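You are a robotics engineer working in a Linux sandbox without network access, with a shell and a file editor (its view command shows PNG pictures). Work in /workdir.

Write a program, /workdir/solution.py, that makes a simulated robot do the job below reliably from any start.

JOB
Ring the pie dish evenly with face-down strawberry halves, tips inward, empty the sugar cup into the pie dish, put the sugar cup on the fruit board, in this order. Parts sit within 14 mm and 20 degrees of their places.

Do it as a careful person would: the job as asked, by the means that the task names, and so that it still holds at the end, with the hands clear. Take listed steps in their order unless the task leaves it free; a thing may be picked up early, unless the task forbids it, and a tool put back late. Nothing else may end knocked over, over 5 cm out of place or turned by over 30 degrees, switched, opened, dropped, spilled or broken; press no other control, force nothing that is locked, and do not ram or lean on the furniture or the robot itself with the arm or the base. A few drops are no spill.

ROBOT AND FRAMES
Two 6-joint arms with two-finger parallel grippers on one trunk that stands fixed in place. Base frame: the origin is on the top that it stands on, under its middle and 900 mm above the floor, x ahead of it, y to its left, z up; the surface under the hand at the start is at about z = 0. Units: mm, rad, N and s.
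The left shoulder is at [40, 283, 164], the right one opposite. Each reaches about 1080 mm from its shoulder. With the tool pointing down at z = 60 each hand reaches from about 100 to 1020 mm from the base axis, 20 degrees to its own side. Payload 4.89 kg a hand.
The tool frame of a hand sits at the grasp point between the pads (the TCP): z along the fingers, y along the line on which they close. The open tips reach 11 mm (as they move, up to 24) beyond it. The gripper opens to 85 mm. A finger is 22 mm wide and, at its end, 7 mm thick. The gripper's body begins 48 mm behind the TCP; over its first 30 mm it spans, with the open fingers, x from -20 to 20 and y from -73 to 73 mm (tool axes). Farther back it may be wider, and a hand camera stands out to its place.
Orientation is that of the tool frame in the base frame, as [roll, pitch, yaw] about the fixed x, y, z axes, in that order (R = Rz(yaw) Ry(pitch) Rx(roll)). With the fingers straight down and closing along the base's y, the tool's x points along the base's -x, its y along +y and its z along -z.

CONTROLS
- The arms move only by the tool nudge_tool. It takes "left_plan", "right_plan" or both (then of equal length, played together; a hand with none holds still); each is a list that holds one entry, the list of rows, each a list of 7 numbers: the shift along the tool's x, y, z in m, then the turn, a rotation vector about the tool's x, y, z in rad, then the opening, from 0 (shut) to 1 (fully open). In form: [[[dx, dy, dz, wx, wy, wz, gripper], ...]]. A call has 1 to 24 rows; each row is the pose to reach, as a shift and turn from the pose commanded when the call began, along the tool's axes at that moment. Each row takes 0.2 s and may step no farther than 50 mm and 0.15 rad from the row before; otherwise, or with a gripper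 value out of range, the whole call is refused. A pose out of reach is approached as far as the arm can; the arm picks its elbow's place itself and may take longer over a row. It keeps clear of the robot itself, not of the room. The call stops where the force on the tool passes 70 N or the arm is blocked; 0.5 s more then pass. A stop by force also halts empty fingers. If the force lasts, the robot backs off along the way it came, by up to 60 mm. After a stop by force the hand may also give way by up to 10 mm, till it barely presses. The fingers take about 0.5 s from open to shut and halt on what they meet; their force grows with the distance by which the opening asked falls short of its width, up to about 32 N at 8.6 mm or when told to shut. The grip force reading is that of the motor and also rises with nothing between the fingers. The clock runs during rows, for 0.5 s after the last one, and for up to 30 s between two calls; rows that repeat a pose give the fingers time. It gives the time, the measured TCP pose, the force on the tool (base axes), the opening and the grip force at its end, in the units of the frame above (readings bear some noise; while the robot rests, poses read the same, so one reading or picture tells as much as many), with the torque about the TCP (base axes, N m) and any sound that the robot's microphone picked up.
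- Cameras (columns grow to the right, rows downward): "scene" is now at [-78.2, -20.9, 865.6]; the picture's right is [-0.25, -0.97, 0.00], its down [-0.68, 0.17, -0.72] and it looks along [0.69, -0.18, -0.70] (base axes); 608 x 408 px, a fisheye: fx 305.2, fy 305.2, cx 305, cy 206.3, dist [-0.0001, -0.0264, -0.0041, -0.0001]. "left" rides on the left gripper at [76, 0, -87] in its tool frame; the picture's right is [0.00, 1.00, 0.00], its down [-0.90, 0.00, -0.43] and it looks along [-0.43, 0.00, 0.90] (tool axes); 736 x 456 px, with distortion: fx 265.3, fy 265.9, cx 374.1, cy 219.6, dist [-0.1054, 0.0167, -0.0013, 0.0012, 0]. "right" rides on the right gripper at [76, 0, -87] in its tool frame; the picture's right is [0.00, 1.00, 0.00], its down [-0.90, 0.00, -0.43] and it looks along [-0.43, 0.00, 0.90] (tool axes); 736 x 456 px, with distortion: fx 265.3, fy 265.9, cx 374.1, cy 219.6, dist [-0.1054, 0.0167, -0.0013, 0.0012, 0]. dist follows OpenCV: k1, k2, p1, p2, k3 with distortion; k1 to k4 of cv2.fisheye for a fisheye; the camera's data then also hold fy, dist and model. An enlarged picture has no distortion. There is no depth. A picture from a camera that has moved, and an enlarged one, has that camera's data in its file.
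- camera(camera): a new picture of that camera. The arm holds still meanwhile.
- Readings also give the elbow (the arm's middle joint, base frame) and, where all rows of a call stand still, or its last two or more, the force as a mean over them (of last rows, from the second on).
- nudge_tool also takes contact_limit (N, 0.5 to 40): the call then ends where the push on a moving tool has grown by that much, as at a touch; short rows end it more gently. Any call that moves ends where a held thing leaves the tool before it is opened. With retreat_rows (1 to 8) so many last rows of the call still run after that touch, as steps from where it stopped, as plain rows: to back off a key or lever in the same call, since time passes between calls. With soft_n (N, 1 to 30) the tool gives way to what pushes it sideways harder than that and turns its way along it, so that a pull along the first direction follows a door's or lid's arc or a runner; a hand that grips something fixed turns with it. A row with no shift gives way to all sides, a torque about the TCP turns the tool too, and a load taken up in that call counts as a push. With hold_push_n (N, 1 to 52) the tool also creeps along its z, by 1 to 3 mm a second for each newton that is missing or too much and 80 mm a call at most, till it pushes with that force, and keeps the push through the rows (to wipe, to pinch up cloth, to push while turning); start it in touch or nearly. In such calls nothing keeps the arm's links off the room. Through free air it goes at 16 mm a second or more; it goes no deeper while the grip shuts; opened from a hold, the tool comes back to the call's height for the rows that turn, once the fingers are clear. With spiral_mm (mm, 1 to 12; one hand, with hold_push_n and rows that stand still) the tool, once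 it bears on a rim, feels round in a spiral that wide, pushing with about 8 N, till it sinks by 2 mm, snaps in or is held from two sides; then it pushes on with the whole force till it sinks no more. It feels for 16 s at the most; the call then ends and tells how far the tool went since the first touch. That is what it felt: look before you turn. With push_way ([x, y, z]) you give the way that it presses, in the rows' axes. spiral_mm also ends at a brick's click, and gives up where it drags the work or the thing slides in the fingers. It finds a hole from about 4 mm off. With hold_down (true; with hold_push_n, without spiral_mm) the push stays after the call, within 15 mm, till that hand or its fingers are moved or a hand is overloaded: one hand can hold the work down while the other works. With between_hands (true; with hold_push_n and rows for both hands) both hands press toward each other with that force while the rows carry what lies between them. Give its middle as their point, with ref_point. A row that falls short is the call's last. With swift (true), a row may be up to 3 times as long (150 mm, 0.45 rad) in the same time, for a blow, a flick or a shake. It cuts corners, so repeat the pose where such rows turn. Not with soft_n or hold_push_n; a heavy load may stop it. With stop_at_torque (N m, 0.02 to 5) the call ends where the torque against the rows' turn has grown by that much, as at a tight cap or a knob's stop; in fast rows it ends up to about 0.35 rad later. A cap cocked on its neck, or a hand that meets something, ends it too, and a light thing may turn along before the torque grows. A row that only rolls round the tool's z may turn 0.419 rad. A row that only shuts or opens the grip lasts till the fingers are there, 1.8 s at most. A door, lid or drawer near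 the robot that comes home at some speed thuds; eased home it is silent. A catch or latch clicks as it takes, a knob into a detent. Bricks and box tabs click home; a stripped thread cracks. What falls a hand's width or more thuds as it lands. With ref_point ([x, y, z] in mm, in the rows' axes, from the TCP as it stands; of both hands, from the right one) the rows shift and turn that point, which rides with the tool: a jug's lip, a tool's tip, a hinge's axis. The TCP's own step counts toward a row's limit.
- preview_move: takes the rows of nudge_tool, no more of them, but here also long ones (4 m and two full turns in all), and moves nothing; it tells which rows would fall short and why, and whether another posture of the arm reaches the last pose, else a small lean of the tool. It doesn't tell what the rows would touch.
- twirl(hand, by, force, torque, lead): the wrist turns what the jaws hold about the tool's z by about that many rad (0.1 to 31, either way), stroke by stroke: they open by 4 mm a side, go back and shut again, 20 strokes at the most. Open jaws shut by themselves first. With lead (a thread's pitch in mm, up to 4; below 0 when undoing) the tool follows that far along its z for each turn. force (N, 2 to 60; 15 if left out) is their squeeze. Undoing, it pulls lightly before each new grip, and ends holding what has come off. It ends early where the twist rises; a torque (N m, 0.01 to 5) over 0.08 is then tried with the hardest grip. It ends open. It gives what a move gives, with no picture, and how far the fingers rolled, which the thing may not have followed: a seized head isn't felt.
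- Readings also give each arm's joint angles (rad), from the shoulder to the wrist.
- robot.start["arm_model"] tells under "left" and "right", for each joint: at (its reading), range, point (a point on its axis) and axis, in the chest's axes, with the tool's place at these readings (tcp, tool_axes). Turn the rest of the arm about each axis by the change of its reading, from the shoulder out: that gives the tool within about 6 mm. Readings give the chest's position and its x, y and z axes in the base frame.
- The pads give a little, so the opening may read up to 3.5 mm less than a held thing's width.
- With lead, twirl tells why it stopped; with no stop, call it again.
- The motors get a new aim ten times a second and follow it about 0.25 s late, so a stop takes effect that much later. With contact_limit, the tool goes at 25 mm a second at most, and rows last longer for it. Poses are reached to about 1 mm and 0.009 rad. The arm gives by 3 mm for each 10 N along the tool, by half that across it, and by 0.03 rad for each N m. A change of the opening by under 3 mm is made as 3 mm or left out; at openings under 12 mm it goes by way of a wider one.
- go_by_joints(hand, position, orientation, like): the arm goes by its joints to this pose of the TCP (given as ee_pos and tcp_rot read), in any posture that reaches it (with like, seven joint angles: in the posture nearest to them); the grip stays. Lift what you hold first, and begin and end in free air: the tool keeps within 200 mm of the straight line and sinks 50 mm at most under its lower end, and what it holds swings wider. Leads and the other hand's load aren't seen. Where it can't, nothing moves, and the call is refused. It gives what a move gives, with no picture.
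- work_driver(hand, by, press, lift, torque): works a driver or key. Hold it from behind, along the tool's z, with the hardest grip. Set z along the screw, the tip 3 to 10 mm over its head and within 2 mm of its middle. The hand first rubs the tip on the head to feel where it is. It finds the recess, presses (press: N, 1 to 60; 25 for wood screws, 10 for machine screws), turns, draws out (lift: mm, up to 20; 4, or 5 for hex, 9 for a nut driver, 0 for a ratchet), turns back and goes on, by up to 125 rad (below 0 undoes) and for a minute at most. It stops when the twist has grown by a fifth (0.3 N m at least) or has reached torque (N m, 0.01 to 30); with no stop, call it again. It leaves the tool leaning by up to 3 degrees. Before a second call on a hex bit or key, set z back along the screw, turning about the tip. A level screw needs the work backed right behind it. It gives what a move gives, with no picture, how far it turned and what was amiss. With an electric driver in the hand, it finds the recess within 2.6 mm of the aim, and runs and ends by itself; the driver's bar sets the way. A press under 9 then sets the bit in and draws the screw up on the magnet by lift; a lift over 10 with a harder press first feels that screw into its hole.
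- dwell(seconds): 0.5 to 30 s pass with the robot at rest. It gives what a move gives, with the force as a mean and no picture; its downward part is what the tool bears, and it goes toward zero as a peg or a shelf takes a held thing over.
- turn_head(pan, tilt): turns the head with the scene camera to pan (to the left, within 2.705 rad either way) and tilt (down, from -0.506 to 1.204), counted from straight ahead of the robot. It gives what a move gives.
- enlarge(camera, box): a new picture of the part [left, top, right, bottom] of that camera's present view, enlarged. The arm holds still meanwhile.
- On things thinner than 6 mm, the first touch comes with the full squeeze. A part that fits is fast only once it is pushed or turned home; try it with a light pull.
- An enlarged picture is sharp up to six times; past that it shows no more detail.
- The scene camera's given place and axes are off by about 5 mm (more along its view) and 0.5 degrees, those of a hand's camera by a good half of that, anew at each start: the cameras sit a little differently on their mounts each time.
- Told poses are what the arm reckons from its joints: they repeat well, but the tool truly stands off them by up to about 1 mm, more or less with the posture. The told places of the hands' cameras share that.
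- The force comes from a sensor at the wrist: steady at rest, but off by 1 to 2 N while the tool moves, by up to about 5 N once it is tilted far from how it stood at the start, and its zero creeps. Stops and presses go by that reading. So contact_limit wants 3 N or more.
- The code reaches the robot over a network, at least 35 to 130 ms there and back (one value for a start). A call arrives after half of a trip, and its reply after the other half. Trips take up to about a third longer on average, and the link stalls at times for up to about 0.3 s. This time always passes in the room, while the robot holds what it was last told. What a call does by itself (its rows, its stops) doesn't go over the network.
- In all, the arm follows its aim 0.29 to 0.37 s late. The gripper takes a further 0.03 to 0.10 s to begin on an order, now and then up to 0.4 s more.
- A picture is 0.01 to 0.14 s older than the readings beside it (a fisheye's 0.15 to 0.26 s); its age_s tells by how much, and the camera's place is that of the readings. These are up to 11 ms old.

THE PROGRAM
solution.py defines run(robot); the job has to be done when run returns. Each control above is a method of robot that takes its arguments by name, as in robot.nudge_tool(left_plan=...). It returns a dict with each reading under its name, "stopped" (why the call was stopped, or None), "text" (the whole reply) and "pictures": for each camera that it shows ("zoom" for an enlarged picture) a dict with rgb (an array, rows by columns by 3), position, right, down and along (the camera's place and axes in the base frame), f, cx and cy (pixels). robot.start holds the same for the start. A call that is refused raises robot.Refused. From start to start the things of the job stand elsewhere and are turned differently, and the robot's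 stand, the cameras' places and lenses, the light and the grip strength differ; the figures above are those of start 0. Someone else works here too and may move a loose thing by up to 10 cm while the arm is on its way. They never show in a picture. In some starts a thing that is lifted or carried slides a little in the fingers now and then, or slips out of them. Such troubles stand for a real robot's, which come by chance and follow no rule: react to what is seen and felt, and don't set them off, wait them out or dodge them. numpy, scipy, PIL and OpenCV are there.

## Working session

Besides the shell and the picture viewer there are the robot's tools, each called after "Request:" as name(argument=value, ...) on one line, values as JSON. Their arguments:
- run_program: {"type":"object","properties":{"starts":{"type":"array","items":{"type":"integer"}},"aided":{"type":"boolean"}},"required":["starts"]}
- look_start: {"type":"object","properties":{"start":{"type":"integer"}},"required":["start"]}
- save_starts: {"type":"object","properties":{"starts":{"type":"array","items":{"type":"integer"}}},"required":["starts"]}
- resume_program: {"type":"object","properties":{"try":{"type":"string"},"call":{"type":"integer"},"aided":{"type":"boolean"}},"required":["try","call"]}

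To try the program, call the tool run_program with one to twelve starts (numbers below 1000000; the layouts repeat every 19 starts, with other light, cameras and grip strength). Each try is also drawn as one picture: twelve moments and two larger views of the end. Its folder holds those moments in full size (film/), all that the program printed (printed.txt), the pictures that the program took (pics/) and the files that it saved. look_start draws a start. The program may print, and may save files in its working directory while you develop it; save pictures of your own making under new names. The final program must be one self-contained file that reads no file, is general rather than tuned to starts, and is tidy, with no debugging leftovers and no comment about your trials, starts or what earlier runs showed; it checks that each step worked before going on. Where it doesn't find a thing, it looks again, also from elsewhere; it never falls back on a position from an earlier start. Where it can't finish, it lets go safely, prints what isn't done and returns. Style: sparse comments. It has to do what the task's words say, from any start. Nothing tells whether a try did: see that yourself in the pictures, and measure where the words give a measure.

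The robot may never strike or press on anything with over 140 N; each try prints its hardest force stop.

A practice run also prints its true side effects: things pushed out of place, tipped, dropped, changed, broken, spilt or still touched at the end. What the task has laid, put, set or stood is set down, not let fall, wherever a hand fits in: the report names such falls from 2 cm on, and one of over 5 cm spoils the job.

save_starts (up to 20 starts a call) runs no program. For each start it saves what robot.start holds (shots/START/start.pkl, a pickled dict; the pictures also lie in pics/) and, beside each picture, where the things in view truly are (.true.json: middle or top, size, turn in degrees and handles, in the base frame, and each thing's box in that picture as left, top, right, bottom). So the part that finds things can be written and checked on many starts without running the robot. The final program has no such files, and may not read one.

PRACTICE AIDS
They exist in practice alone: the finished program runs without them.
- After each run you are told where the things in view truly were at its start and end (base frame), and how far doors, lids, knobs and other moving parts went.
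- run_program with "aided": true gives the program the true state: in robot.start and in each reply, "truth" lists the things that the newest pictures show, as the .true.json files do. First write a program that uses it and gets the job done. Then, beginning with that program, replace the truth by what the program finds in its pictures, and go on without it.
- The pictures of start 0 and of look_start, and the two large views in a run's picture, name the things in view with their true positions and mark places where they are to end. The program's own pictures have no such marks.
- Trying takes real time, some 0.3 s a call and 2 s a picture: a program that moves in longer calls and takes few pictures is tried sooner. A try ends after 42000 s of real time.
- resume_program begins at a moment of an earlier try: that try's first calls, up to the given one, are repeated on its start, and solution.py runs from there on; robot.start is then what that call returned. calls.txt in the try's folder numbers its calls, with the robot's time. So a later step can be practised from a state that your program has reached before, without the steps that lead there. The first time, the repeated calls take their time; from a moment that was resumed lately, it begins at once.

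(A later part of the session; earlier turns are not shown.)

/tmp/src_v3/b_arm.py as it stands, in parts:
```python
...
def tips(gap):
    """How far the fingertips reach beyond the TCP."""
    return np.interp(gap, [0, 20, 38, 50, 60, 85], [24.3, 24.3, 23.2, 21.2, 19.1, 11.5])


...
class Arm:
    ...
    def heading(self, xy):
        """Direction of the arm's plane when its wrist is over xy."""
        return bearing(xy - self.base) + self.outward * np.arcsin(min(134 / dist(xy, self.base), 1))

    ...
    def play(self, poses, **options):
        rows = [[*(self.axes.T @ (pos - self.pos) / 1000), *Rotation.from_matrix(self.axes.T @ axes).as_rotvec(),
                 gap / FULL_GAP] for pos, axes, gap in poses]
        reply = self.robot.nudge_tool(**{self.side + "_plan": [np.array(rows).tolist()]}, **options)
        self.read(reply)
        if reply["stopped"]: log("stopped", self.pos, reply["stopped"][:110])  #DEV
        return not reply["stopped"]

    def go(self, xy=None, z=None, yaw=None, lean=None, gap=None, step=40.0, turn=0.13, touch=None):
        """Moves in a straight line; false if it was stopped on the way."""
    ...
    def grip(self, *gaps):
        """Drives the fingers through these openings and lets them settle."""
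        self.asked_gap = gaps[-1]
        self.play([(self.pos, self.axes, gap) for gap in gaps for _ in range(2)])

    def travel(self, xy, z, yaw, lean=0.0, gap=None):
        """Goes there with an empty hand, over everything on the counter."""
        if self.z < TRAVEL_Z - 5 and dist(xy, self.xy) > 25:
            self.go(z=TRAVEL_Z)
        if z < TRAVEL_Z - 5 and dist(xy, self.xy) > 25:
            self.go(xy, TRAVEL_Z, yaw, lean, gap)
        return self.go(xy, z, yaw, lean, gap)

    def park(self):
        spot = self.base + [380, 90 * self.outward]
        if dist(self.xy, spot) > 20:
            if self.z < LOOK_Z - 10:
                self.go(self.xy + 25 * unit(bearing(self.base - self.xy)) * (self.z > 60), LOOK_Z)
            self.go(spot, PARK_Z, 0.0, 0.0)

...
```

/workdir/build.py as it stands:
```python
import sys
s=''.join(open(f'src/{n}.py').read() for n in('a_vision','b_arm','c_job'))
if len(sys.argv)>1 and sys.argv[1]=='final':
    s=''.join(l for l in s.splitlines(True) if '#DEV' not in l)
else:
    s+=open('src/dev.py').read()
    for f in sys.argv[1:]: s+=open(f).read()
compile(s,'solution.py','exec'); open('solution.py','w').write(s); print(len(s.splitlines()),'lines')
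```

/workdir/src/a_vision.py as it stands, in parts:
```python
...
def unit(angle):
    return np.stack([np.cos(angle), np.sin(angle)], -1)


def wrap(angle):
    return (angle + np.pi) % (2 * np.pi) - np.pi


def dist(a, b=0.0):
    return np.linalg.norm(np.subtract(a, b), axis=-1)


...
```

```bash
cd /workdir && for f in exp10.py exp11.py; do echo "=== $f"; tail -n +29 $f | head -60; done; echo; tail -32 exp4_tail.py; tail -12 exp5_tail.py; ls runs | head -40; cat runs/00[5-9]*/printed.txt | cut -c1-260 | head -90
```

```text
=== exp10.py
        arm.travel(g, CARRY_Z, yaw, gap=OPEN_GAP); arm.go(g, z + tips(34) + 1.5, yaw, 0.0, step=12); arm.grip(HOLD_GAP)
        arm.go(z=CARRY_Z, step=15)
        if arm.squeeze < 1: arm.grip(OPEN_GAP); S = state(); continue
        kind = ['rim', 'rim', 'half', 'edge'][rng.integers(4)]
        others = [q for q in P if q is not p]
        if kind == 'rim': to = job.dish + (101 + rng.uniform(-22, 22)) * unit(bearing(way) + rng.uniform(-0.8, 0.8))
        if kind == 'half': to = others[rng.integers(len(others))] + rng.uniform(5, 32) * unit(rng.uniform(0, 7))
        if kind == 'edge':
            to = job.board.xy + rng.uniform(-40, 40) * unit(bearing(way) + np.pi / 2); e = rng.uniform(-14, 14)
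            while off_board(job.board, to) < e: to = to - way
        y2 = arm.heading(to) + rng.uniform(-2, 2)
        if not arm.reaches(to, CARRY_Z, y2): y2 = arm.heading(to)
        v = -way * rng.choice([6, 15, 28])
        arm.go(to - 5 * v, CARRY_Z, y2, 0.0, step=30)
        a = arm.axes; p0 = arm.pos.copy()
        arm.play([(p0 + np.r_[k * v, 0], a, HOLD_GAP if k < 5 else 44) for k in range(1, 9)]); arm.asked_gap = 44
        arm.go(z=TRAVEL_Z)
        tag('drop'); job.look_down_on(to, 10, 90)
        S = state()
        new = [t for t in S if all(dist(t['centre'][:2], q) > 2 for q in others)]
        D = [t for t in robot.truth if t['name'] == 'pie dish'][0]; job.dish = np.array(D['centre'][:2])
        print(n, f'p{robot.n-2:03d}', kind, 'v', round(dist(v)), [(round(dist(t['centre'][:2], job.dish)), round(off_board(job.board, np.array(t['centre'][:2]))), round(min(dist(t['centre'][:2], u['centre'][:2]) for u in S if u is not t)), t['tilt'], t['foot_top_z']) for t in new], file=out, flush=True)
=== exp11.py

        yaw=min((tip,tip+np.pi),key=lambda y:abs(wrap(y-arm.heading(xy))))
        p=xy-cfg['back']*unit(tip); lean=cfg.get('lean',0.0)
        arm.travel(p,70,yaw,gap=47)
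        arm.go(p,12+tips(47)+5,yaw,0.0,step=8); arm.go(p,12+tips(47)-4,yaw,0.0,step=1.5,touch=3)
        ground=arm.z-tips(47)
        w=cfg['w']; res=[]; dents=0; top=0
        for k in range(N):
            y=yaw+rng.uniform(-.05,.05); q=p+rng.uniform(-1.5,1.5)*unit(tip)+rng.uniform(-1,1)*unit(tip+np.pi/2)
            z=ground+tips(34)*np.cos(lean)+11*abs(np.sin(lean))+cfg['h']
            q=q+tips(34)*np.sin(lean)*unit(y)
            if cfg['mode']=='close':
                arm.go(q,z,y,lean,gap=44); arm.asked_gap=w
                ok=arm.play([(arm.pos,arm.axes,w)]*2)
            else:
                arm.go(q,z+6,y,lean,gap=44,step=10); arm.grip(w)
                arm.go(q,z-5,y,lean,step=1.0,touch=cfg['lim']); ok=True
            est=arm.gap+arm.squeeze/4.3+0.65*(arm.z-z)
            res.append(f"{est:.1f}/{arm.squeeze:.0f}{'' if ok else 'S'}")
            arm.grip(44)
            top=max(top,est) if k<3 else top
            if not ok or (k>=3 and est<top-1.6 and arm.squeeze<1) : 
                break
        print(cfg,'n',len(res),' '.join(res),file=out,flush=True)
        arm.go(z=70)
N=20
CFG=[dict(mode='close',h=0.7,back=7.5,w=34.2),
     dict(mode='close',h=3,back=7.5,w=32.7),
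     dict(mode='close',h=6,back=7.5,w=30.7),
     dict(mode='close',h=3,back=11,w=32.7),
     dict(mode='close',h=0.7,back=7.5,w=34.0,lean=0.25),
     dict(mode='wedge',h=3,back=7.5,w=32,lim=6),
     dict(mode='wedge',h=6,back=7.5,w=30,lim=6)]
            arm.grip(44)
            if not ok: break
        print(list(cfg.values()),'n',len(res),' '.join(res[:3]),'..',' '.join(res[3:][-7:]),file=out,flush=True)
        arm.go(z=70)
N=20
CFG=[dict(h=0.7,back=2,w=34,lean=0.25),
     dict(h=0.7,back=7.5,w=33,lean=0.25),
     dict(h=0.7,back=7.5,w=33.6,lean=0.1),
     dict(h=0.7,back=18,w=33.5,lean=-0.25),
     dict(h=0.7,back=2,w=33.5,lean=0.45),
     dict(h=0.7,back=7.5,w=35,lean=0,F=1.2),
     dict(h=0.7,back=-3,w=33.5,lean=0.25)]
002_start1
003_start0
004_start0
005_start0
006_start1
006_start2
007_start0
007_start4
008_start1
008_start2
008_start3
008_start4
008_start5
008_start6
008_start7
008_start8
009_start4
010_start4
011_start4
012_start2
012_start4
012_start7
013_start2
013_start4
013_start7
014_start2
014_start4
014_start7
015_start2
015_start3
015_start4
016_start3
016_start4
016_start5
017_start2
017_start4
017_start6
017_start8
018_start1
018_start10
grip 4 35 35.5 0.7 [0.1 0.2 0.7]
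grip 4 32 33.9 7.5 [-0.1 -0.1  0.5]
grip 4 29 33.5 12.8 [-0.2 -0.1  0.4]
grip 5 34 33.5 0.1 [-0.1 -0.2  0.3]
grip 5 31 32.4 4.1 [0.3 0.1 0.1]
grip 5 28 31.6 9.0 [-0.2  0.2  0.4]
grip 5 25 30.4 17.0 [ 0.1 -0.1  0. ]
grip 6 33 34.3 5.1 [-0.3  0.   0.9]
grip 6 30 33.9 9.5 [-0.2  0.2  0. ]
grip 6 27 33.5 16.1 [-0.2 -0.1  0.2]
grip 6 0 27.7 27.6 [0.  0.3 0.9]
[-0.387, 0.464, 0.0, 1.847, 1.768, 0.67, 0.916]
None [ 634.2 -304.5   28.4] [-0.387, 0.592, 0.0, 1.883, 1.934, 0.67, 0.915]
45.2 31.4 [-4.6  5.2  2.7]
[{'name': 'sugar cup', 'centre': [634.0, -303.0, 78.0], 'size': [46.0, 45.0, 34.0], 'yaw': -21.0, 'tilt': 0, 'foot_top_z': [60.0, 95.0]}] [-4.   4.7 -1.8]
20 None [ 613.8 -130.2   90.3] [0.131, 0.405, 0.0, 1.826, 2.274, 1.227, 1.707] [-1.5  1.7 -1.1]
[{'name': 'sugar cup', 'centre': [614.0, -137.0, 81.0], 'size': [46.0, 45.0, 34.0], 'yaw': -16.0, 'tilt': 38, 'foot_top_z': [49.0, 112.0]}]
-10 None [ 614.7 -130.1   95.1] [0.33, 0.478, 0.0, 1.635, 2.061, 1.735, 1.904] [ 0.3 -0.8  0.4]
[{'name': 'sugar cup', 'centre': [615.0, -141.0, 90.0], 'size': [46.0, 45.0, 34.0], 'yaw': -8.0, 'tilt': 68, 'foot_top_z': [56.0, 123.0]}]
-30 None [ 613.5 -129.6  100.1] [0.443, 0.583, 0.0, 1.482, 1.82, 2.039, 2.072] [ 1.5 -2.1  1.4]
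[{'name': 'sugar cup', 'centre': [613.0, -142.0, 99.0], 'size': [46.0, 45.0, 34.0], 'yaw': -1.0, 'tilt': 88, 'foot_top_z': [69.0, 128.0]}]
-45 None [ 614.5 -130.   104.5] [0.506, 0.681, 0.0, 1.353, 1.583, 2.238, 2.236] [ 1.8 -3.   2.2]
[{'name': 'sugar cup', 'centre': [614.0, -142.0, 106.0], 'size': [46.0, 45.0, 34.0], 'yaw': 5.0, 'tilt': 103, 'foot_top_z': [74.0, 139.0]}]
-60 None [ 614.  -130.3  110.3] [0.553, 0.798, 0.0, 1.199, 1.25, 2.4, 2.468] [ 2.1 -3.   3. ]
[{'name': 'sugar cup', 'centre': [614.0, -141.0, 115.0], 'size': [46.0, 45.0, 34.0], 'yaw': 10.0, 'tilt': 118, 'foot_top_z': [81.0, 149.0]}]
-72 None [ 613.3 -130.2  115.2] [0.576, 0.901, 0.0, 1.066, 0.942, 2.492, 2.691] [ 2.4 -2.9  3.8]
[{'name': 'sugar cup', 'centre': [613.0, -140.0, 122.0], 'size': [46.0, 45.0, 34.0], 'yaw': 14.0, 'tilt': 130, 'foot_top_z': [88.0, 155.0]}]
[{'name': 'sugar cup', 'centre': [613.0, -129.0, 104.0], 'size': [46.0, 45.0, 34.0], 'yaw': -21.0, 'tilt': 0, 'foot_top_z': [86.0, 121.0]}] [-3.9  4.7 -1.6]
[ 634.6 -304.3   28.8]
Not done: no strawberry halves were found
Not done: the fruit board was not found
Not done: the halves would not stay in their places
start t 75.3 gap 46.8 F 0.0 z 36.1 f [0.2, 0.2, -1.0] 
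A t 76.7 gap 36.8 F 0.1 z 36.0 f [0.2, 0.2, -0.8] stopped in row 2 (right hand): the held thing left the tool;
A t 79.2 gap 34.9 F 0.1 z 36.0 f [0.2, 0.0, -0.9] 
A t 81.8 gap 34.9 F 0.1 z 35.9 f [0.2, -0.2, -0.9] 
A t 84.1 gap 34.9 F 0.1 z 35.9 f [0.3, 0.3, -1.0] 
A t 86.7 gap 34.9 F 0.1 z 35.9 f [0.4, -0.3, -1.0] 
A t 89.3 gap 34.9 F 0.1 z 35.9 f [0.2, 0.0, -1.1] 
A t 91.8 gap 34.9 F 0.1 z 35.8 f [0.3, 0.0, -0.9] 
A t 94.4 gap 34.9 F 0.0 z 35.8 f [0.4, -0.2, -1.2] 
[46, 45, 44, 43, 42, 41, 40] t 98.8 gap 40.7 F 0.0 z 50.9 f [0.2, -0.9, -0.1] 
[39] t 99.7 gap 40.7 F 0.0 z 50.9 f [0.2, -1.0, -0.4] 
[38] t 101.2 gap 37.7 F 0.1 z 50.9 f [-0.1, -1.0, -0.3] 
[37] t 102.1 gap 37.7 F 0.2 z 50.9 f [-0.1, -0.8, -0.2] 
[47, 47] t 103.4 gap 46.8 F 0.1 z 50.9 f [-0.2, -0.9, -0.3] 
[45.5, 44, 42.5] t 104.6 gap 42.8 F 0.1 z 50.8 f [0.0, -0.9, -0.1] 
[41] t 106.2 gap 40.0 F 0.0 z 50.8 f [0.1, -0.8, -0.2] 
[39.5] t 107.0 gap 40.0 F 0.2 z 50.8 f [-0.3, -0.8, 0.1] 
[38] t 108.6 gap 36.8 F 0.0 z 50.8 f [-0.1, -1.0, -0.1] 
```

```bash
cd /workdir && cat > exp18_tail.py <<'EOF'

def log(*a): pass
def run(robot):
    arms=[Arm(robot,'left'),Arm(robot,'right')]
    T=[t for t in robot.start['truth'] if t['name']=='strawberry half']
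    mid=np.mean([t['centre'][:2] for t in T],0)
    arm=min(arms,key=lambda a:dist(a.base,mid))
    for o in arms:
        if o is not arm: o.park()
    rng=np.random.default_rng(int(abs(mid[0]*7))+SEED)
    out=open('exp.txt','w'); clock=[0]
    nudge=robot.nudge_tool
    class R:
        start=robot.start
        def nudge_tool(s,**k):
            r=nudge(**k); clock.append(r['t']); s.last=r; return r
    arm.robot=R()
    for t,(m,w) in zip(T,CFG):
        xy=np.array(t['centre'][:2],float); tip=np.radians(t['yaw']+90)
        yaw=min((tip,tip+np.pi),key=lambda y:abs(wrap(y-arm.heading(xy))))
        p=xy-7.5*unit(tip)
        arm.travel(p,70,yaw,gap=47)
        arm.go(p,12+tips(47)+5,yaw,0.0,step=8); arm.go(p,12+tips(47)-4,yaw,0.0,step=1.5,touch=3)
        z=arm.z-tips(47)+tips(34)+0.7
        res=[]
        for k in range(N):
            arm.go(p,z,yaw,0.0,gap=42); 
            wig=lambda i: arm.pos+np.r_[0.6*unit(tip)*(i%2==0),0]
            if m=='one': rows=[(arm.pos,arm.axes,w)]
            if m=='two': rows=[(arm.pos,arm.axes,w)]*2
            if m=='move1': rows=[(wig(0),arm.axes,w)]
            if m=='move': rows=[(wig(i),arm.axes,w) for i in range(4)]
            if m=='ramp': rows=[(wig(i),arm.axes,g) for i,g in enumerate(np.linspace(42,w,17)[1:])]
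            if m=='ramp0': rows=[(arm.pos,arm.axes,g) for i,g in enumerate(np.linspace(42,w,17)[1:])]
            if m=='six': rows=[(arm.pos,arm.axes,w)]*8
            ok=arm.play(rows)
            res.append('%.1f/%.1f(%.1f)'%(arm.gap,arm.squeeze,clock[-1]-clock[-2])+('' if ok else 'S'+arm.robot.last['stopped'][11:17]))
            if not ok or arm.squeeze<0.5: 
                arm.asked_gap=w; arm.play([(arm.pos,arm.axes,w)]); res.append('then %.1f/%.1f'%(arm.gap,arm.squeeze)); break
        print(m,w,'n',len(res),' '.join(res[:3]),'..',' '.join(res[3:][-3:]),file=out,flush=True)
        arm.grip(44); arm.go(z=70)
N=20; SEED=0
CFG=[(m,33.5) for m in ('one','two','move1','move','ramp','ramp0','six')]
EOF
python3 build.py exp18_tail.py
```

```text
1348 lines
```

Request:
run_program(starts=[117,108,4], aided=true)

```text
start 117: the program ran to its end; ended at 156 s after 112 calls; force stops 0; side effects: halved berry broken; halved berry broken; halved berry broken; halved berry broken; halved berry broken; halved berry broken; picture: runs/040_start117/film.png
truly, at the start (base frame, mm): pie dish middle [691.0, -140.0, 20.0], turned -119.0 degrees; strawberry half middle [594.0, 267.0, 21.0], turned -64.0 degrees; strawberry half middle [591.0, 205.0, 21.0], turned 87.0 degrees; strawberry half middle [614.0, 146.0, 21.0], turned -87.0 degrees; strawberry half middle [623.0, 81.0, 21.0], turned -106.0 degrees; strawberry half middle [665.0, 248.0, 21.0], turned 127.0 degrees; strawberry half middle [688.0, 186.0, 21.0], turned -96.0 degrees; strawberry half middle [685.0, 123.0, 21.0], turned 126.0 degrees; sugar cup middle [676.0, -336.0, 17.0], turned -175.0 degrees; fruit board middle [642.0, 180.0, 6.0], turned -81.0 degrees; strawberry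 slice middle [385.0, -98.0, 70.0], turned -155.0 degrees; strawberry slice middle [383.0, -123.0, 54.0], turned -47.0 degrees; strawberry slice middle [394.0, -84.0, 60.0], turned 86.0 degrees; strawberry slice middle [372.0, -105.0, 60.0], turned 126.0 degrees; strawberry slice middle [366.0, -128.0, 55.0], turned -32.0 degrees; strawberry top middle [459.0, 181.0, 21.0], turned -116.0 degrees
truly, at the end (base frame, mm): pie dish middle [691.0, -140.0, 20.0], turned -119.0 degrees; strawberry half middle [595.0, 267.0, 21.0], turned -65.0 degrees; strawberry half middle [590.0, 205.0, 21.0], turned 86.0 degrees; strawberry half middle [614.0, 146.0, 21.0], turned -88.0 degrees; strawberry half middle [624.0, 80.0, 21.0], turned -107.0 degrees; strawberry half middle [665.0, 248.0, 21.0], turned 127.0 degrees; strawberry half middle [688.0, 186.0, 21.0], turned -97.0 degrees; strawberry half middle [685.0, 124.0, 21.0], turned 125.0 degrees; sugar cup middle [676.0, -336.0, 17.0], turned -175.0 degrees; fruit board middle [642.0, 180.0, 6.0], turned -81.0 degrees; strawberry top middle [484.0, 181.0, 13.0], turned -98.0 degrees; strawberry top middle [459.0, 181.0, 21.0], turned -116.0 degrees; strawberry top middle [473.0, 237.0, 10.0], turned -101.0 degrees; strawberry top middle [446.0, 209.0, 10.0], turned -96.0 degrees; strawberry top middle [421.0, 179.0, 11.0], turned -111.0 degrees; clamshell lid middle [415.0, 196.0, 13.0], turned to 180.0 degrees (shut 0.0, open 180.0)
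truly, parts that move: kitchen scale tare button slides from 0 (shut) to 2 (open) mm: -0 at the start, -0 to -0 on the way, -0 at the end; clamshell lid turns from 0 (shut) to 180 (open) degrees: 180 at the start, 180 to 180 on the way, 180 at the end

start 108: the program ran to its end; ended at 124 s after 88 calls; force stops 0; side effects: halved berry broken; halved berry broken; halved berry broken; halved berry broken; picture: runs/040_start108/film.png
truly, at the start (base frame, mm): pie dish middle [667.0, -147.0, 20.0], turned 4.0 degrees; strawberry half middle [706.0, 141.0, 21.0], turned 106.0 degrees; strawberry half middle [720.0, 201.0, 21.0], turned -103.0 degrees; strawberry half middle [708.0, 263.0, 21.0], turned 82.0 degrees; strawberry half middle [710.0, 330.0, 21.0], turned 63.0 degrees; strawberry half middle [639.0, 173.0, 21.0], turned -63.0 degrees; strawberry half middle [628.0, 238.0, 21.0], turned 74.0 degrees; strawberry half middle [642.0, 299.0, 21.0], turned -65.0 degrees; sugar cup middle [607.0, -356.0, 17.0], turned 125.0 degrees; fruit board middle [674.0, 235.0, 6.0], turned 89.0 degrees; strawberry slice middle [385.0, -148.0, 70.0], turned -155.0 degrees; strawberry slice middle [394.0, -134.0, 60.0], turned 86.0 degrees; strawberry slice middle [387.0, -131.0, 55.0], turned 4.0 degrees; strawberry slice middle [372.0, -155.0, 60.0], turned 126.0 degrees; strawberry slice middle [393.0, -156.0, 48.0], turned -38.0 degrees; strawberry slice middle [383.0, -173.0, 54.0], turned -47.0 degrees
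truly, at the end (base frame, mm): pie dish middle [667.0, -147.0, 20.0], turned 4.0 degrees; strawberry half middle [705.0, 141.0, 21.0], turned 105.0 degrees; strawberry half middle [721.0, 201.0, 21.0], turned -103.0 degrees; strawberry half middle [708.0, 263.0, 21.0], turned 82.0 degrees; strawberry half middle [709.0, 331.0, 21.0], turned 63.0 degrees; strawberry half middle [639.0, 173.0, 21.0], turned -64.0 degrees; strawberry half middle [628.0, 238.0, 21.0], turned 74.0 degrees; strawberry half middle [643.0, 299.0, 21.0], turned -65.0 degrees; sugar cup middle [607.0, -356.0, 17.0], turned 125.0 degrees; fruit board middle [674.0, 235.0, 6.0], turned 89.0 degrees; strawberry middle [447.0, 256.0, 15.0], turned 76.0 degrees; strawberry middle [442.0, 303.0, 14.0], turned -71.0 degrees; strawberry top middle [473.0, 188.0, 10.0], turned -101.0 degrees; strawberry top middle [484.0, 131.0, 13.0], turned -98.0 degrees; strawberry top middle [446.0, 160.0, 10.0], turned -96.0 degrees; strawberry middle [404.0, 250.0, 15.0], turned -106.0 degrees
truly, parts that move: scraps tub handle turns from -138 (shut) to 138 (open) degrees: -138 at the start, -138 to -138 on the way, -138 at the end; scraps tub lid turns from 0 (shut) to 108 (open) degrees: -0 at the start, -0 to -0 on the way, -0 at the end

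start 4: the program ran to its end; ended at 416 s after 273 calls; force stops 0; side effects: none; picture: runs/040_start4/film.png
truly, at the start (base frame, mm): pie dish middle [656.0, -333.0, 20.0], turned 87.0 degrees; strawberry half middle [707.0, -126.0, 21.0], turned 119.0 degrees; strawberry half middle [707.0, -65.0, 21.0], turned -90.0 degrees; strawberry half middle [681.0, -7.0, 21.0], turned 95.0 degrees; strawberry half middle [668.0, 58.0, 21.0], turned 77.0 degrees; strawberry half middle [635.0, -111.0, 21.0], turned -50.0 degrees; strawberry half middle [609.0, -50.0, 21.0], turned 87.0 degrees; strawberry half middle [609.0, 12.0, 21.0], turned -51.0 degrees; sugar cup middle [631.0, -503.0, 17.0], turned 151.0 degrees; fruit board middle [655.0, -43.0, 6.0], turned 102.0 degrees; strawberry top middle [459.0, 81.0, 21.0], turned -116.0 degrees; strawberry top middle [484.0, 81.0, 13.0], turned -98.0 degrees; strawberry top middle [473.0, 137.0, 10.0], turned -101.0 degrees; strawberry top middle [446.0, 109.0, 10.0], turned -96.0 degrees; strawberry top middle [421.0, 79.0, 11.0], turned -111.0 degrees; clamshell lid middle [415.0, 96.0, 13.0], turned to 180.0 degrees (shut 0.0, open 180.0)
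truly, at the end (base frame, mm): pie dish middle [656.0, -333.0, 20.0], turned 87.0 degrees; strawberry half middle [706.0, -126.0, 21.0], turned 122.0 degrees; strawberry half middle [708.0, -66.0, 21.0], turned -89.0 degrees; strawberry half middle [677.0, -8.0, 21.0], turned 96.0 degrees; strawberry half middle [665.0, 59.0, 21.0], turned 76.0 degrees; strawberry half middle [635.0, -111.0, 21.0], turned -50.0 degrees; strawberry half middle [609.0, -50.0, 21.0], turned 87.0 degrees; strawberry half middle [609.0, 12.0, 21.0], turned -50.0 degrees; sugar cup middle [631.0, -503.0, 17.0], turned 151.0 degrees; fruit board middle [655.0, -43.0, 6.0], turned 102.0 degrees; strawberry top middle [484.0, 81.0, 13.0], turned -98.0 degrees; strawberry top middle [459.0, 81.0, 21.0], turned -116.0 degrees; strawberry top middle [473.0, 137.0, 10.0], turned -101.0 degrees; strawberry top middle [446.0, 109.0, 10.0], turned -96.0 degrees; strawberry top middle [421.0, 79.0, 11.0], turned -111.0 degrees; clamshell lid middle [415.0, 96.0, 13.0], turned to 180.0 degrees (shut 0.0, open 180.0)
truly, parts that move: clamshell lid turns from 0 (shut) to 180 (open) degrees: 180 at the start, 180 to 180 on the way, 180 at the end; scraps tub lid turns from 0 (shut) to 108 (open) degrees: -0 at the start, -0 to -0 on the way, -0 at the end; kitchen scale tare button slides from 0 (shut) to 2 (open) mm: -0 at the start, -0 to -0 on the way, -0 at the end
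```

```bash
cd /workdir && tail -n 20 runs/040_start*/exp.txt
```

```text
==> runs/040_start108/exp.txt <==
one 33.5 n 3 34.8/4.3(0.9) 33.6/0.0(1.7)Srow 1  then 33.6/0.0 .. 
two 33.5 n 4 34.8/6.2(1.5) 34.4/3.2(1.3) 33.1/0.1(1.6)Srow 2  .. then 33.1/0.1
move1 33.5 n 3 31.9/29.1(1.0) 33.1/0.0(1.0) then 33.1/0.0 .. 
move 33.5 n 5 34.8/4.6(1.7) 34.8/3.6(1.7) 35.2/4.3(1.7) .. 33.6/0.2(1.5)Srow 4  then 33.6/0.0
ramp 33.5 n 3 34.4/0.8(4.7) 33.6/0.2(3.9) then 33.6/1.2 .. 
ramp0 33.5 n 2 34.8/3.6(4.5)Srow 16 then 34.8/4.2 .. 
six 33.5 n 3 34.4/6.1(2.7) 34.0/0.2(1.7)Srow 5  then 34.0/0.3 .. 

==> runs/040_start117/exp.txt <==
one 33.5 n 11 34.7/4.1(1.1) 34.4/3.8(0.9) 34.4/4.0(0.9) .. 34.4/3.9(1.1) 33.3/0.1(1.6)Srow 1  then 33.6/0.0
two 33.5 n 11 34.7/3.4(1.3) 34.4/3.0(1.3) 34.4/4.6(1.3) .. 33.9/5.7(1.4) 33.6/0.0(1.6)Srow 2  then 33.6/0.1
move1 33.5 n 3 34.4/5.8(1.3) 33.6/0.1(1.4)Srow 1  then 33.6/0.0 .. 
move 33.5 n 2 33.6/0.1(1.5)Srow 4  then 33.6/0.1 .. 
ramp 33.5 n 2 36.5/0.0(4.7)Srow 16 then 33.3/0.1 .. 
ramp0 33.5 n 4 34.4/2.7(3.9) 34.4/6.2(4.3) 33.6/0.1(4.5) .. then 33.6/0.1
six 33.5 n 2 33.6/0.0(1.5)Srow 4  then 33.6/0.1 .. 

==> runs/040_start4/exp.txt <==
one 33.5 n 20 34.9/5.1(1.1) 34.9/4.4(1.1) 34.9/4.2(1.1) .. 34.9/4.1(1.1) 34.9/4.6(1.1) 34.9/3.9(1.1)
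two 33.5 n 20 35.1/4.9(1.3) 35.1/4.6(1.3) 34.9/3.3(1.3) .. 34.9/3.4(1.3) 35.1/5.1(1.3) 34.9/3.8(1.3)
move1 33.5 n 20 35.1/4.3(1.1) 34.9/3.5(1.1) 35.1/4.4(1.1) .. 35.1/4.5(1.1) 34.9/4.4(1.3) 35.1/4.7(1.1)
move 33.5 n 20 35.1/4.3(1.7) 35.1/4.4(1.7) 34.9/4.3(1.7) .. 34.9/4.5(1.7) 34.9/4.0(1.7) 35.1/5.2(1.7)
ramp 33.5 n 3 34.4/4.9(4.6) 34.4/3.8(4.8)Srow 16 then 34.4/3.7 .. 
ramp0 33.5 n 10 34.4/4.6(3.9) 34.9/5.6(4.5) 34.9/3.7(3.9) .. 33.6/1.3(4.6) 33.6/0.4(4.1) then 33.6/0.5
six 33.5 n 20 35.1/4.3(2.4) 35.1/4.2(2.4) 34.9/2.4(2.5) .. 35.1/4.9(2.5) 34.9/4.0(2.5) 35.1/4.8(2.5)
```

```bash
cd /workdir && cat src/a_vision.py
```

```text
"""Ring the pie dish with strawberry halves, pour the sugar in, stand the cup on the fruit board."""
from collections import namedtuple
from functools import lru_cache
from itertools import product

import cv2
import numpy as np
from scipy.optimize import least_squares, linear_sum_assignment
from scipy.spatial.transform import Rotation

# Sizes of the things, in mm.
DISH_R, DISH_H, FLOOR_R, FLOOR_Z = 101.0, 40.0, 80.0, 5.0
BOARD_SIZE, BOARD_Z = np.array([260.0, 170.0]), 12.0
CUP_R, CUP_H = 22.5, 34.0
# Radius of a half along its axis, from the cut end to the tip.
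PROFILE = [(-21.8, 13.9), (-19.8, 16.3), (-16.3, 17.5), (-11.2, 18.1), (-5.1, 17.5), (2.0, 15.8),
           (9.2, 12.7), (14.2, 9.8), (18.3, 6.7), (20.8, 3.6), (21.8, 1.8)]
FACE_DOWN = np.array([[s, r * np.cos(a), r * np.sin(a)] for s, r in PROFILE for a in np.linspace(0, np.pi, 11)])
# On its back a half rests with the tip a little down.
FACE_UP = Rotation.from_euler("y", 0.19).apply(FACE_DOWN * [1, 1, -1]) + [1.5, 0, 16.2]
# Standing on its cut end, with the face toward +x.
ON_END = FACE_DOWN[:, ::-1] * [-1, 1, 1] + [0, 0, PROFILE[-1][0]]
GOOD_FIT = 1.3

Blob = namedtuple("Blob", "rays face_up")
Half = namedtuple("Half", "xy tip z misfit face_up on_end", defaults=[False])
Board = namedtuple("Board", "xy turn")


def unit(angle):
    return np.stack([np.cos(angle), np.sin(angle)], -1)


def wrap(angle):
    return (angle + np.pi) % (2 * np.pi) - np.pi


def dist(a, b=0.0):
    return np.linalg.norm(np.subtract(a, b), axis=-1)


def bearing(v):
    return np.arctan2(v[1], v[0])


def circle(n):
    return np.arange(n) * 2 * np.pi / n


def blur(image, sigma):
    return cv2.GaussianBlur(image, (0, 0), sigma)


COMPASS = unit(circle(32)).T


# ---------------------------------------------------------------- pictures

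class Grid:
    """A level patch of the room as an image: rows along x, columns along y."""

    def __init__(self, centre, reach, step):
        reach = np.broadcast_to(reach, 2)
        self.step, self.corner = step, np.asarray(centre) - reach
        self.shape = tuple((2 * reach / step).astype(int) + 1)
        self.xy = self.corner + step * np.stack(np.indices(self.shape), -1)

    def shifted(self, image, offset):
        """The image's value at every grid point plus the offset."""
        move = np.float32([[1, 0, -offset[1] / self.step], [0, 1, -offset[0] / self.step]])
        return cv2.warpAffine(image, move, self.shape[::-1])

    def sample(self, image, xy):
        at = ((xy - self.corner) / self.step).astype(np.float32).reshape(-1, np.shape(xy)[-2], 2)
        return cv2.remap(image, at[..., 1], at[..., 0], cv2.INTER_LINEAR).reshape(np.shape(xy)[:-1])

    def peaks(self, score, count, apart):
        score, found = score.copy(), []
        for _ in range(count):
            at = np.unravel_index(score.argmax(), self.shape)
            found.append((self.xy[at], float(score[at])))
            score[dist(self.xy, self.xy[at]) < apart] = -np.inf
        return found


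class View:
    """A hand camera's picture; `mount` is that camera's shift and turn off its told place."""

    def __init__(self, picture, mount):
        self.rgb = picture["rgb"].astype(np.float32)
        self.focal = np.array([picture["f"], picture.get("fy", picture["f"])])
        self.middle = np.array([picture["cx"], picture["cy"]])
        self.lens = np.array(picture.get("dist", np.zeros(5)), float)
        self.told_origin = np.array(picture["position"], float)
        self.told_axes = np.array([picture[k] for k in ("right", "down", "along")], float)
        self.size = np.array(self.rgb.shape[1::-1])
        self.mount = mount

    def pose(self):
        turn = Rotation.from_rotvec(self.mount[3:]).as_matrix()
        return self.told_origin + self.mount[:3] @ self.told_axes, turn.T @ self.told_axes

    def pixels(self, xy, z):
        origin, axes = self.pose()
        v = (xy - origin[:2]) @ axes[:, :2].T + (z - origin[2]) * axes[:, 2]
        x, y = np.moveaxis(np.clip(v[..., :2] / np.maximum(v[..., 2:], 1e-3), -3, 3), -1, 0)
        k1, k2, p1, p2, k3 = self.lens
        r = x * x + y * y
        radial = 1 + r * (k1 + r * (k2 + r * k3))
        bent = np.stack([x * radial + 2 * p1 * x * y + p2 * (r + 2 * x * x),
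                         y * radial + 2 * p2 * x * y + p1 * (r + 2 * y * y)], -1)
        return np.where(r[..., None] < 5, bent * self.focal + self.middle, -100.0)

    def rays(self, pixels):
        bent = ((pixels - self.middle) / self.focal).reshape(-1, 1, 2)
        flat = cv2.undistortPointsIter(bent, np.eye(3), self.lens, None, None, (cv2.TERM_CRITERIA_COUNT, 30, 0))
        return np.c_[flat[:, 0], np.ones(len(flat))]

    def cast(self, rays, z):
        origin, axes = self.pose()
        way = rays @ axes
        return origin[:2] + way[:, :2] * (z - origin[2]) / np.minimum(way[:, 2:], -1e-3)

    def plan(self, grid, z):
        """The level z seen from straight above, and where the picture covers it."""
        at = self.pixels(grid.xy, z).astype(np.float32)
        coarser = np.median(dist(at[1:], at[:-1]))
        source = blur(self.rgb, 0.4 * coarser) if coarser > 1.3 else self.rgb
        image = cv2.remap(source, at[..., 0], at[..., 1], cv2.INTER_LINEAR, borderMode=cv2.BORDER_REPLICATE)
        return image, np.all((at > 1) & (at < self.size - 2), -1)


def colourfulness(image):
    return (image.max(-1) - image.min(-1)) / (image.max(-1) + 20)


# ---------------------------------------------------------------- halves

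def cut_at_necks(contour):
    """Parts the contour of things that touch into one for each."""
    points = contour[::len(contour) // 120 + 1].astype(float)
    along = np.r_[0, np.cumsum(dist(points, np.roll(points, -1, 0)))]
    arc = np.abs(along[:-1, None] - along[:-1])
    arc = np.minimum(arc, along[-1] - arc)
    neck = (dist(points[:, None], points) + 0.04 * along[-1]) / (arc + 1e-6)
    neck[arc < 60] = 1
    if neck.min() > 0.46:
        return [contour]
    i, k = np.sort(np.unravel_index(neck.argmin(), neck.shape)) * (len(contour) // 120 + 1)
    return cut_at_necks(contour[i:k + 1]) + cut_at_necks(np.r_[contour[k:], contour[:i + 1]])


def shows_cut_face(image, contour):
    """Whether the red thing in this contour has the pale core of a cut face."""
    def colours(sizes):
        at = np.int32(contour.mean(0) + np.multiply.outer(sizes, contour - contour.mean(0))).reshape(-1, 2)
        return image[at[:, 1], at[:, 0]]

    red, green, _ = np.median(colours(np.linspace(0.62, 0.9, 5)), 0)
    core = np.percentile(colours(0.35 * np.linspace(0.1, 1, 6) ** 0.5)[:, 1], 20)
    return bool(core > np.clip(0.53 * red, 1.2 * green, 1.6 * green))


def red_blobs(view):
    """The red things in a picture, with their convex outlines as rays."""
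    image = cv2.resize(blur(view.rgb, 0.8), None, fx=2, fy=2)
    red, green, blue = np.moveaxis(image, -1, 0)
    redness = red - np.maximum(green, blue) - np.maximum(green - blue, 0)
    core = cv2.morphologyEx((redness > 0.1 * (red + green) + 4).astype(np.uint8), cv2.MORPH_OPEN, np.ones((3, 3)))
    fringe = redness > 0.33 * cv2.dilate(redness * core, np.ones((11, 11))) + 1
    mask = cv2.morphologyEx(core | cv2.dilate(core, np.ones((7, 7))) & fringe, cv2.MORPH_OPEN, np.ones((3, 3)))
    blobs = []
    for contour in cv2.findContours(mask, cv2.RETR_EXTERNAL, cv2.CHAIN_APPROX_NONE)[0]:
        size = np.ptp(view.cast(view.rays(cv2.convexHull(contour)[:, 0] / 2), 15.0) @ COMPASS, axis=0).max()
        for part in cut_at_necks(contour[:, 0]) if size > 52 else [contour[:, 0]]:
            hull = cv2.convexHull(part)[:, 0]
            if cv2.contourArea(part) > 250 and hull.min() > 2 and np.all(hull < 2 * view.size - 4):
                blobs.append(Blob(view.rays((hull + 0.5) / 2 - 0.5), shows_cut_face(image, part)))
    return blobs


def outline_error(view, seen, xy, tip, z, shape=FACE_DOWN):
    """By how much the seen outline sticks out of a half's, in every direction."""
    origin = view.pose()[0]
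    flat = xy + shape[:, :2] @ [unit(tip), unit(tip + np.pi / 2)]
    shadow = origin[:2] + (flat - origin[:2]) * (origin[2] - z) / (origin[2] - z - shape[:, 2:])
    error = (seen @ COMPASS).max(0) - (shadow @ COMPASS).max(0)
    return error - np.clip(error.mean(), -2.0, 1.5)


def fit_shape(view, seen, z, shape):
    def error(pose):
        return outline_error(view, seen, pose[:2], pose[2], z, shape)

    def centred(tip):
        pose = np.r_[seen.mean(0), tip]
        for _ in range(2):
            pose[:2] += 1.8 * (COMPASS * error(pose)).mean(1)
        return pose

    fit = least_squares(error, min(map(centred, circle(18)), key=lambda pose: (error(pose) ** 2).sum()))
    return fit.x[:2], wrap(fit.x[2]), z, np.sqrt((fit.fun ** 2).mean())


def fit_half(view, blob, z):
    """The pose of a half on the level z; only one that lies flat gets a misfit under GOOD_FIT."""
    seen = view.cast(blob.rays, z)
    lying = Half(*fit_shape(view, seen, z, FACE_UP if blob.face_up else FACE_DOWN), blob.face_up)
    if lying.misfit > GOOD_FIT:
        *pose, misfit = fit_shape(view, seen, z, ON_END)
        if misfit < 0.9:
            return Half(*pose, GOOD_FIT + misfit, False, True)
    return lying


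# ---------------------------------------------------------------- rims

def line_strength(grey, angle, width, length):
    """Response to a thin dark line that runs across the direction `angle`; sizes in pixels."""
    span = np.arange(-int(2 * length), int(2 * length) + 1)
    rows, cols = np.meshgrid(span, span, indexing="ij")
    across = (rows * np.cos(angle) + cols * np.sin(angle)) / width
    along = (cols * np.cos(angle) - rows * np.sin(angle)) / length
    bell = np.exp(-0.5 * (across ** 2 + along ** 2))
    kernel = bell * (across ** 2 - (bell * across ** 2).sum() / bell.sum())
    return cv2.filter2D(grey, -1, (kernel / bell.sum()).astype(np.float32))


def rim_votes(view, grid, radius, z, width):
    """For every grid point: the summed evidence of a rim round it, and the share of that rim in view."""
    image, seen = view.plan(grid, z)
    grey = np.log(image.mean(-1) + 8)
    seen = seen.astype(np.float32)
    angles = circle(48)[:24]
    lines = np.array([line_strength(grey, a, width / grid.step, (0.6 * radius ** 0.5 + 1) / grid.step) ** 2
                      for a in angles])
    busy = blur(lines.mean(0), 2 * width / grid.step)
    lines = np.sqrt(np.minimum(lines / (busy + (np.median(busy[seen > 0]) if seen.any() else 1.0) + 1e-9), 6))
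    coloured = 0.7 * (colourfulness(image) > 0.38).astype(np.float32)
    votes, cover = np.zeros((2, *grid.shape), np.float32)
    for k, angle in enumerate(angles):
        line = blur(lines[k] - lines[(k + 12) % 24] - coloured, width / grid.step) * seen
        for way in (unit(angle), -unit(angle)):
            votes += grid.shifted(line, radius * way) / 48
            cover += grid.shifted(seen, radius * way) / 48
    return votes, cover


def find_rims(views, centre, reach, radius, z, step, count=1):
    """The likeliest middles of a level rim within reach of a point, with their scores."""
    grid = Grid(centre, np.add(reach, radius + 12), step)
    votes, cover = np.sum([rim_votes(view, grid, radius, z, 1.2 * step) for view in views], 0)
    score = blur(votes, 1.0) / np.maximum(cover, 0.7)
    score[np.any(np.abs(grid.xy - centre) > reach, -1)] = -np.inf
    return grid.peaks(score, count, 25)


def steel_look(views, xy, z):
    """How much a spot looks like the inside of a steel cup: darker than its surroundings, and colourless."""
    grid = Grid(xy, 46, 2.0)
    off = dist(grid.xy, xy)
    for view in sorted(views, key=lambda view: dist(view.told_origin[:2], xy)):
        image, seen = view.plan(grid, z)
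        if seen[off < CUP_R].all():
            grey = np.log(image.mean(-1) + 8)
            darker = np.median(grey[off > CUP_R + 8]) - np.median(grey[off < CUP_R - 3])
            return min(darker, 0.5) - 3 * (colourfulness(image) > 0.38).mean()
    return -1.0


def graininess(view, centre, z):
    """Relative contrast of grain-sized texture on the floor of the cup."""
    grid = Grid(centre, 18, 0.3)
    grey = np.log(view.plan(grid, z)[0].mean(-1) + 8)
    return float(np.abs(blur(grey, 1.5) - blur(grey, 4))[dist(grid.xy, centre) < 11].mean())


# ---------------------------------------------------------------- board

def board_edge(turn):
    """Points along the board's edges about its middle, and their inward normals."""
    points, normals = [], []
    for k in range(4):
        out, along = unit(turn + k * np.pi / 2), unit(turn + (k + 1) * np.pi / 2)
        depth, length = np.roll(BOARD_SIZE, k) / 2
        for s in np.arange(15 - length, length - 14, 5):
            points.append(depth * out + s * along)
            normals.append(-out)
    return np.array(points), np.array(normals)


def find_board(view, centre, reach, turns=circle(90)[:45]):
    """The pale rectangle of the board's size near a point: its pose, and how well its edges show."""
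    grid = Grid(centre, reach + 170, 1.5)
    image, seen = view.plan(grid, BOARD_Z)
    hand = cv2.dilate((image.max(-1) < 0.25 * np.percentile(view.rgb, 80)).astype(np.uint8), np.ones((5, 5)))
    seen = (seen & (hand == 0)).astype(np.float32)
    pale = np.log(image[..., :2].min(-1) + 8)
    plain = seen * (colourfulness(image) < 0.38)

    def best(sigma, places, turns, count):
        change = sigma * np.array(np.gradient(blur(pale, sigma)))
        slope = change / (np.hypot(*change) + 0.018) * plain
        table = []
        for turn in turns:
            points, normals = board_edge(turn)
            points = places.xy.reshape(-1, 1, 2) + points
            total = sum(grid.sample(slope[i], points) @ normals[:, i] for i in (0, 1))
            table.append(total / np.maximum(grid.sample(seen, points).sum(1) + 10, 0.45 * len(normals)))
        table = np.reshape(table, (-1, *places.shape))
        return [(Board(xy, turns[table[:, dist(places.xy, xy) == 0].argmax()]), score)
                for xy, score in places.peaks(table.max(0), count, 20)]

    return max((best(1.2, Grid(rough.xy, 8, 0.5), rough.turn + np.radians(np.arange(-4, 4.1, 0.5)), 1)[0]
                for rough, _ in best(3.5, Grid(centre, reach, 5.0), turns, 3)), key=lambda found: found[1])


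def off_board(board, xy):
    """How far a point lies outside the board; below zero inside."""
    local = (xy - board.xy) @ np.array([unit(board.turn), unit(board.turn + np.pi / 2)]).T
    return (np.abs(local) - BOARD_SIZE / 2).max(-1)


def calibrate(mount, sightings, halves):
    """Fits a camera's mount to sightings (view, rays, index) of face-down halves from several sides."""
    def errors(p):
        mount[:] = p[:6]
        poses = p[6:].reshape(-1, 3)
        parts = [outline_error(view, view.cast(rays, halves[k].z), poses[k, :2], poses[k, 2], halves[k].z)
                 for view, rays, k in sightings]
        return np.concatenate(parts + [p[:3] / 3, p[3:6] / 0.004])

    guess = np.concatenate([mount] + [[*half.xy, half.tip] for half in halves])
    fit = least_squares(errors, guess, loss="soft_l1", f_scale=0.5, x_scale="jac", max_nfev=20)
    return float(np.sqrt((errors(fit.x) ** 2).mean()))
```

```bash
cd /workdir && grep -h " held " runs/02[6-9]_start*/log.txt runs/035*/log.txt | cut -d' ' -f2- | awk '{ $1="";$2=""; print }' | python3 -c "
import sys,re
n=0;bad=0
for l in sys.stdin:
    n+=1
    m=re.findall(r'\(\[([^\]]*)\] (\S+) (\S+?)\)',l)
    if not m or float(m[0][2])>1.0 or max(abs(float(v)) for v in m[0][0].split())>2.5: bad+=1; print(l.strip())
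print(n,bad)"
```

```text
p19 stopped [646.1 -61.9 70.7] stopped in row 6 (right hand): the held thing left the tool; the commanded pose is now the measured one
p22 stopped [ 636.1 -185. 71.6] stopped in row 7 (right hand): the held thing left the tool; the commanded pose is now the measured one
p40 stopped [645.7 186.1 70.6] stopped in row 3 (right hand): the held thing left the tool; the commanded pose is now the measured one
p46 stopped [ 647.8 -302.4 71.3] stopped in row 15 (right hand): the held thing left the tool; the commanded pose is now the measured one
p11 held 34.0 9.0 (([1.3 0.3] -4.3 2.2))
p20 held 34.0 9.8 (([-2.2 -2.6] 1.6 3.6))
p23 held 34.0 9.2 (([ 0.5 -0.3] -1.8 1.2) ([13.1 18.2] 14.8 14.9) ([ 1.9 -21.7] -9.0 16.3))
p32 held 34.0 8.4 (([ 2. -0.1] 7.9 2.0))
p11 held 34.1 8.4 (([-0.1 -0. ] -3.0 1.1))
p20 held 34.1 8.8 (([ 1.6 -0.1] 1.7 1.5))
p28 stopped [ 668.3 -159.1 69.8] stopped in row 16 (left hand): the held thing left the tool; the commanded pose is now the measured one
p51 held 34.8 8.2 (([-2.4 -0. ] -18.5 1.4))
p22 stopped [698.9 -80.2 70.9] stopped in row 13 (left hand): the held thing left the tool; the commanded pose is now the measured one
p14 held 33.9 8.9 (([-0. -0.5] 1.9 1.3))
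p39 held 33.9 8.1 (([0.6 2.8] 4.9 1.9))
p22 stopped [ 605.1 -167.7 71.8] stopped in row 9 (right hand): the held thing left the tool; the commanded pose is now the measured one
p11 held 34.1 8.3 (([1.2 0.5] -2.0 1.1))
p23 held 33.6 7.1 (([1.1 0.1] 0.0112 1.3))
p28 stopped [667.8 33.3 71.6] stopped in row 7 (left hand): the held thing left the tool; the commanded pose is now the measured one
p13 stopped [576.2 86.6 71.1] stopped in row 5 (left hand): the held thing left the tool; the commanded pose is now the measured one
p22 stopped [613.7 144.5 72.2] stopped in row 5 (left hand): the held thing left the tool; the commanded pose is now the measured one
p36 stopped [ 608.5 -164.3 73.5] stopped in row 11 (left hand): the held thing left the tool; the commanded pose is now the measured one
p20 held 34.1 7.9 (([1. 1.8] 0.492 1.3))
p34 stopped [688.4 -42.9 59.9] stopped in row 1 (left hand): the held thing left the tool; the commanded pose is now the measured one
p22 stopped [709.4 -72.9 72.4] stopped in row 11 (left hand): the held thing left the tool; the commanded pose is now the measured one
p33 held 34.0 8.4 (([-1.7 -2.6] -80.9 2.3))
p26 held 34.0 9.4 (([-8.6 2.3] -5.3 6.8) ([ 1. -10.1] -6.7 7.1) ([14.7 8.4] -3.5 15.1) ([ 8.4 13.7] -5.3 16.3))
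p17 held 34.4 8.3 (([0.4 0.6] -2.2 1.3))
p26 held 34.4 8.0 (([0.2 2.1] -0.494 1.2))
p32 held 34.0 12.2 (([-0.1 -0.4] -0.598 1.1))
p35 held 33.6 9.3 (([ 0.3 -0.1] -3.1 1.2))
p31 held 34.1 9.7 (([0.5 0.4] -2.4 1.3))
p57 held 34.5 11.0 (([0.8 1.3] -2.6 1.6))
p119 held 34.5 10.2 (([-0.3 1.2] 0.815 1.2))
p26 stopped [ 577.8 -101.1 60.1] stopped in row 1 (left hand): the held thing left the tool; the commanded pose is now the measured one
p41 held 34.3 8.9 (([-3.4 -0.7] -128.2 2.2) ([-2.8 22.7] -173.4 7.2))
p41 stopped [628.4 -21.7 60.1] stopped in row 1 (left hand): the held thing left the tool; the commanded pose is now the measured one
p44 held 34.0 9.0 (([-3.1 -2.1] -124.8 2.5) ([-3.3 20.9] -174.6 6.2))
p64 stopped [ 611.5 -140.7 72.1] stopped in row 11 (left hand): the held thing left the tool; the commanded pose is now the measured one
p27 stopped [626. 280.7 71.3] stopped in row 3 (left hand): the held thing left the tool; the commanded pose is now the measured one
p30 stopped [619.7 12.5 71.7] stopped in row 8 (left hand): the held thing left the tool; the commanded pose is now the measured one
p16 held 34.8 9.2 (([3.3 4.5] 34.7 1.4))
p30 held 34.5 6.0 (([0.6 0. ] -2.0 1.4))
p47 held 35.2 9.0 (([-0.6 -0.1] -3.8 1.4))
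p65 held 34.5 7.3 (([2.6 1.9] 11.8 2.1))
p26 held 34.3 7.3 (([-2. -1.9] -0.716 3.3))
p35 held 34.3 8.3 (([ 2.2 -1. ] -1.2 3.2))
p50 held 34.8 9.2 (([-0.7 1.3] 1.1 1.6))
p61 held 34.1 9.2 (([-4.3 0.5] -3.0 4.0))
p64 held 34.8 9.0 (([1.1 1.4] -2.7 2.2))
p10 stopped [605.6 146.3 35.4] stopped in row 2 (left hand): the held thing left the tool; the commanded pose is now the measured one
p21 stopped [608.8 2.8 23.4] stopped in row 2 (right hand): the held thing left the tool; the commanded pose is now the measured one
p26 stopped [609.6 11.4 23.2] stopped in row 4 (right hand): the held thing left the tool; the commanded pose is now the measured one
p31 stopped [691.9 129.1 35. ] stopped in row 2 (right hand): the held thing left the tool; the commanded pose is now the measured one
p37 held 28.0 11.1 (([0.8 0.8] -3.1 1.1))
p39 stopped [679.2 186.7 34.9] stopped in row 2 (right hand): the held thing left the tool; the commanded pose is now the measured one
p44 stopped [642.6 91.5 72.1] stopped in row 6 (right hand): the held thing left the tool; the commanded pose is now the measured one
p53 held 33.3 8.5 (([-1. -0.9] -1.7 1.8))
p32 held 34.3 9.2 (([ 2. -8.9] -1.2 6.4))
p28 held 33.8 8.2 (([ 0.2 -1.2] 0.644 1.1))
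p34 held 33.8 8.7 (([-0.7 0.4] -4.8 1.3))
p54 held 33.4 9.2 (([0.2 0.4] 0.324 1.1))
p34 stopped [ 629.1 -205.5 70.8] stopped in row 7 (right hand): the held thing left the tool; the commanded pose is now the measured one
p47 held 34.4 7.2 (([0.8 0.1] -1.4 1.3))
p54 held 35.2 7.5 (([-6.7 -3.6] -44.3 2.2))
p117 held 35.2 7.4 (([0.1 0.3] -0.378 1.1))
p127 stopped [ 614.8 -171. 70.4] stopped in row 10 (left hand): the held thing left the tool; the commanded pose is now the measured one
p139 held 34.4 7.0 (([-0.8 2.4] -6.7 1.8))
267 68
```

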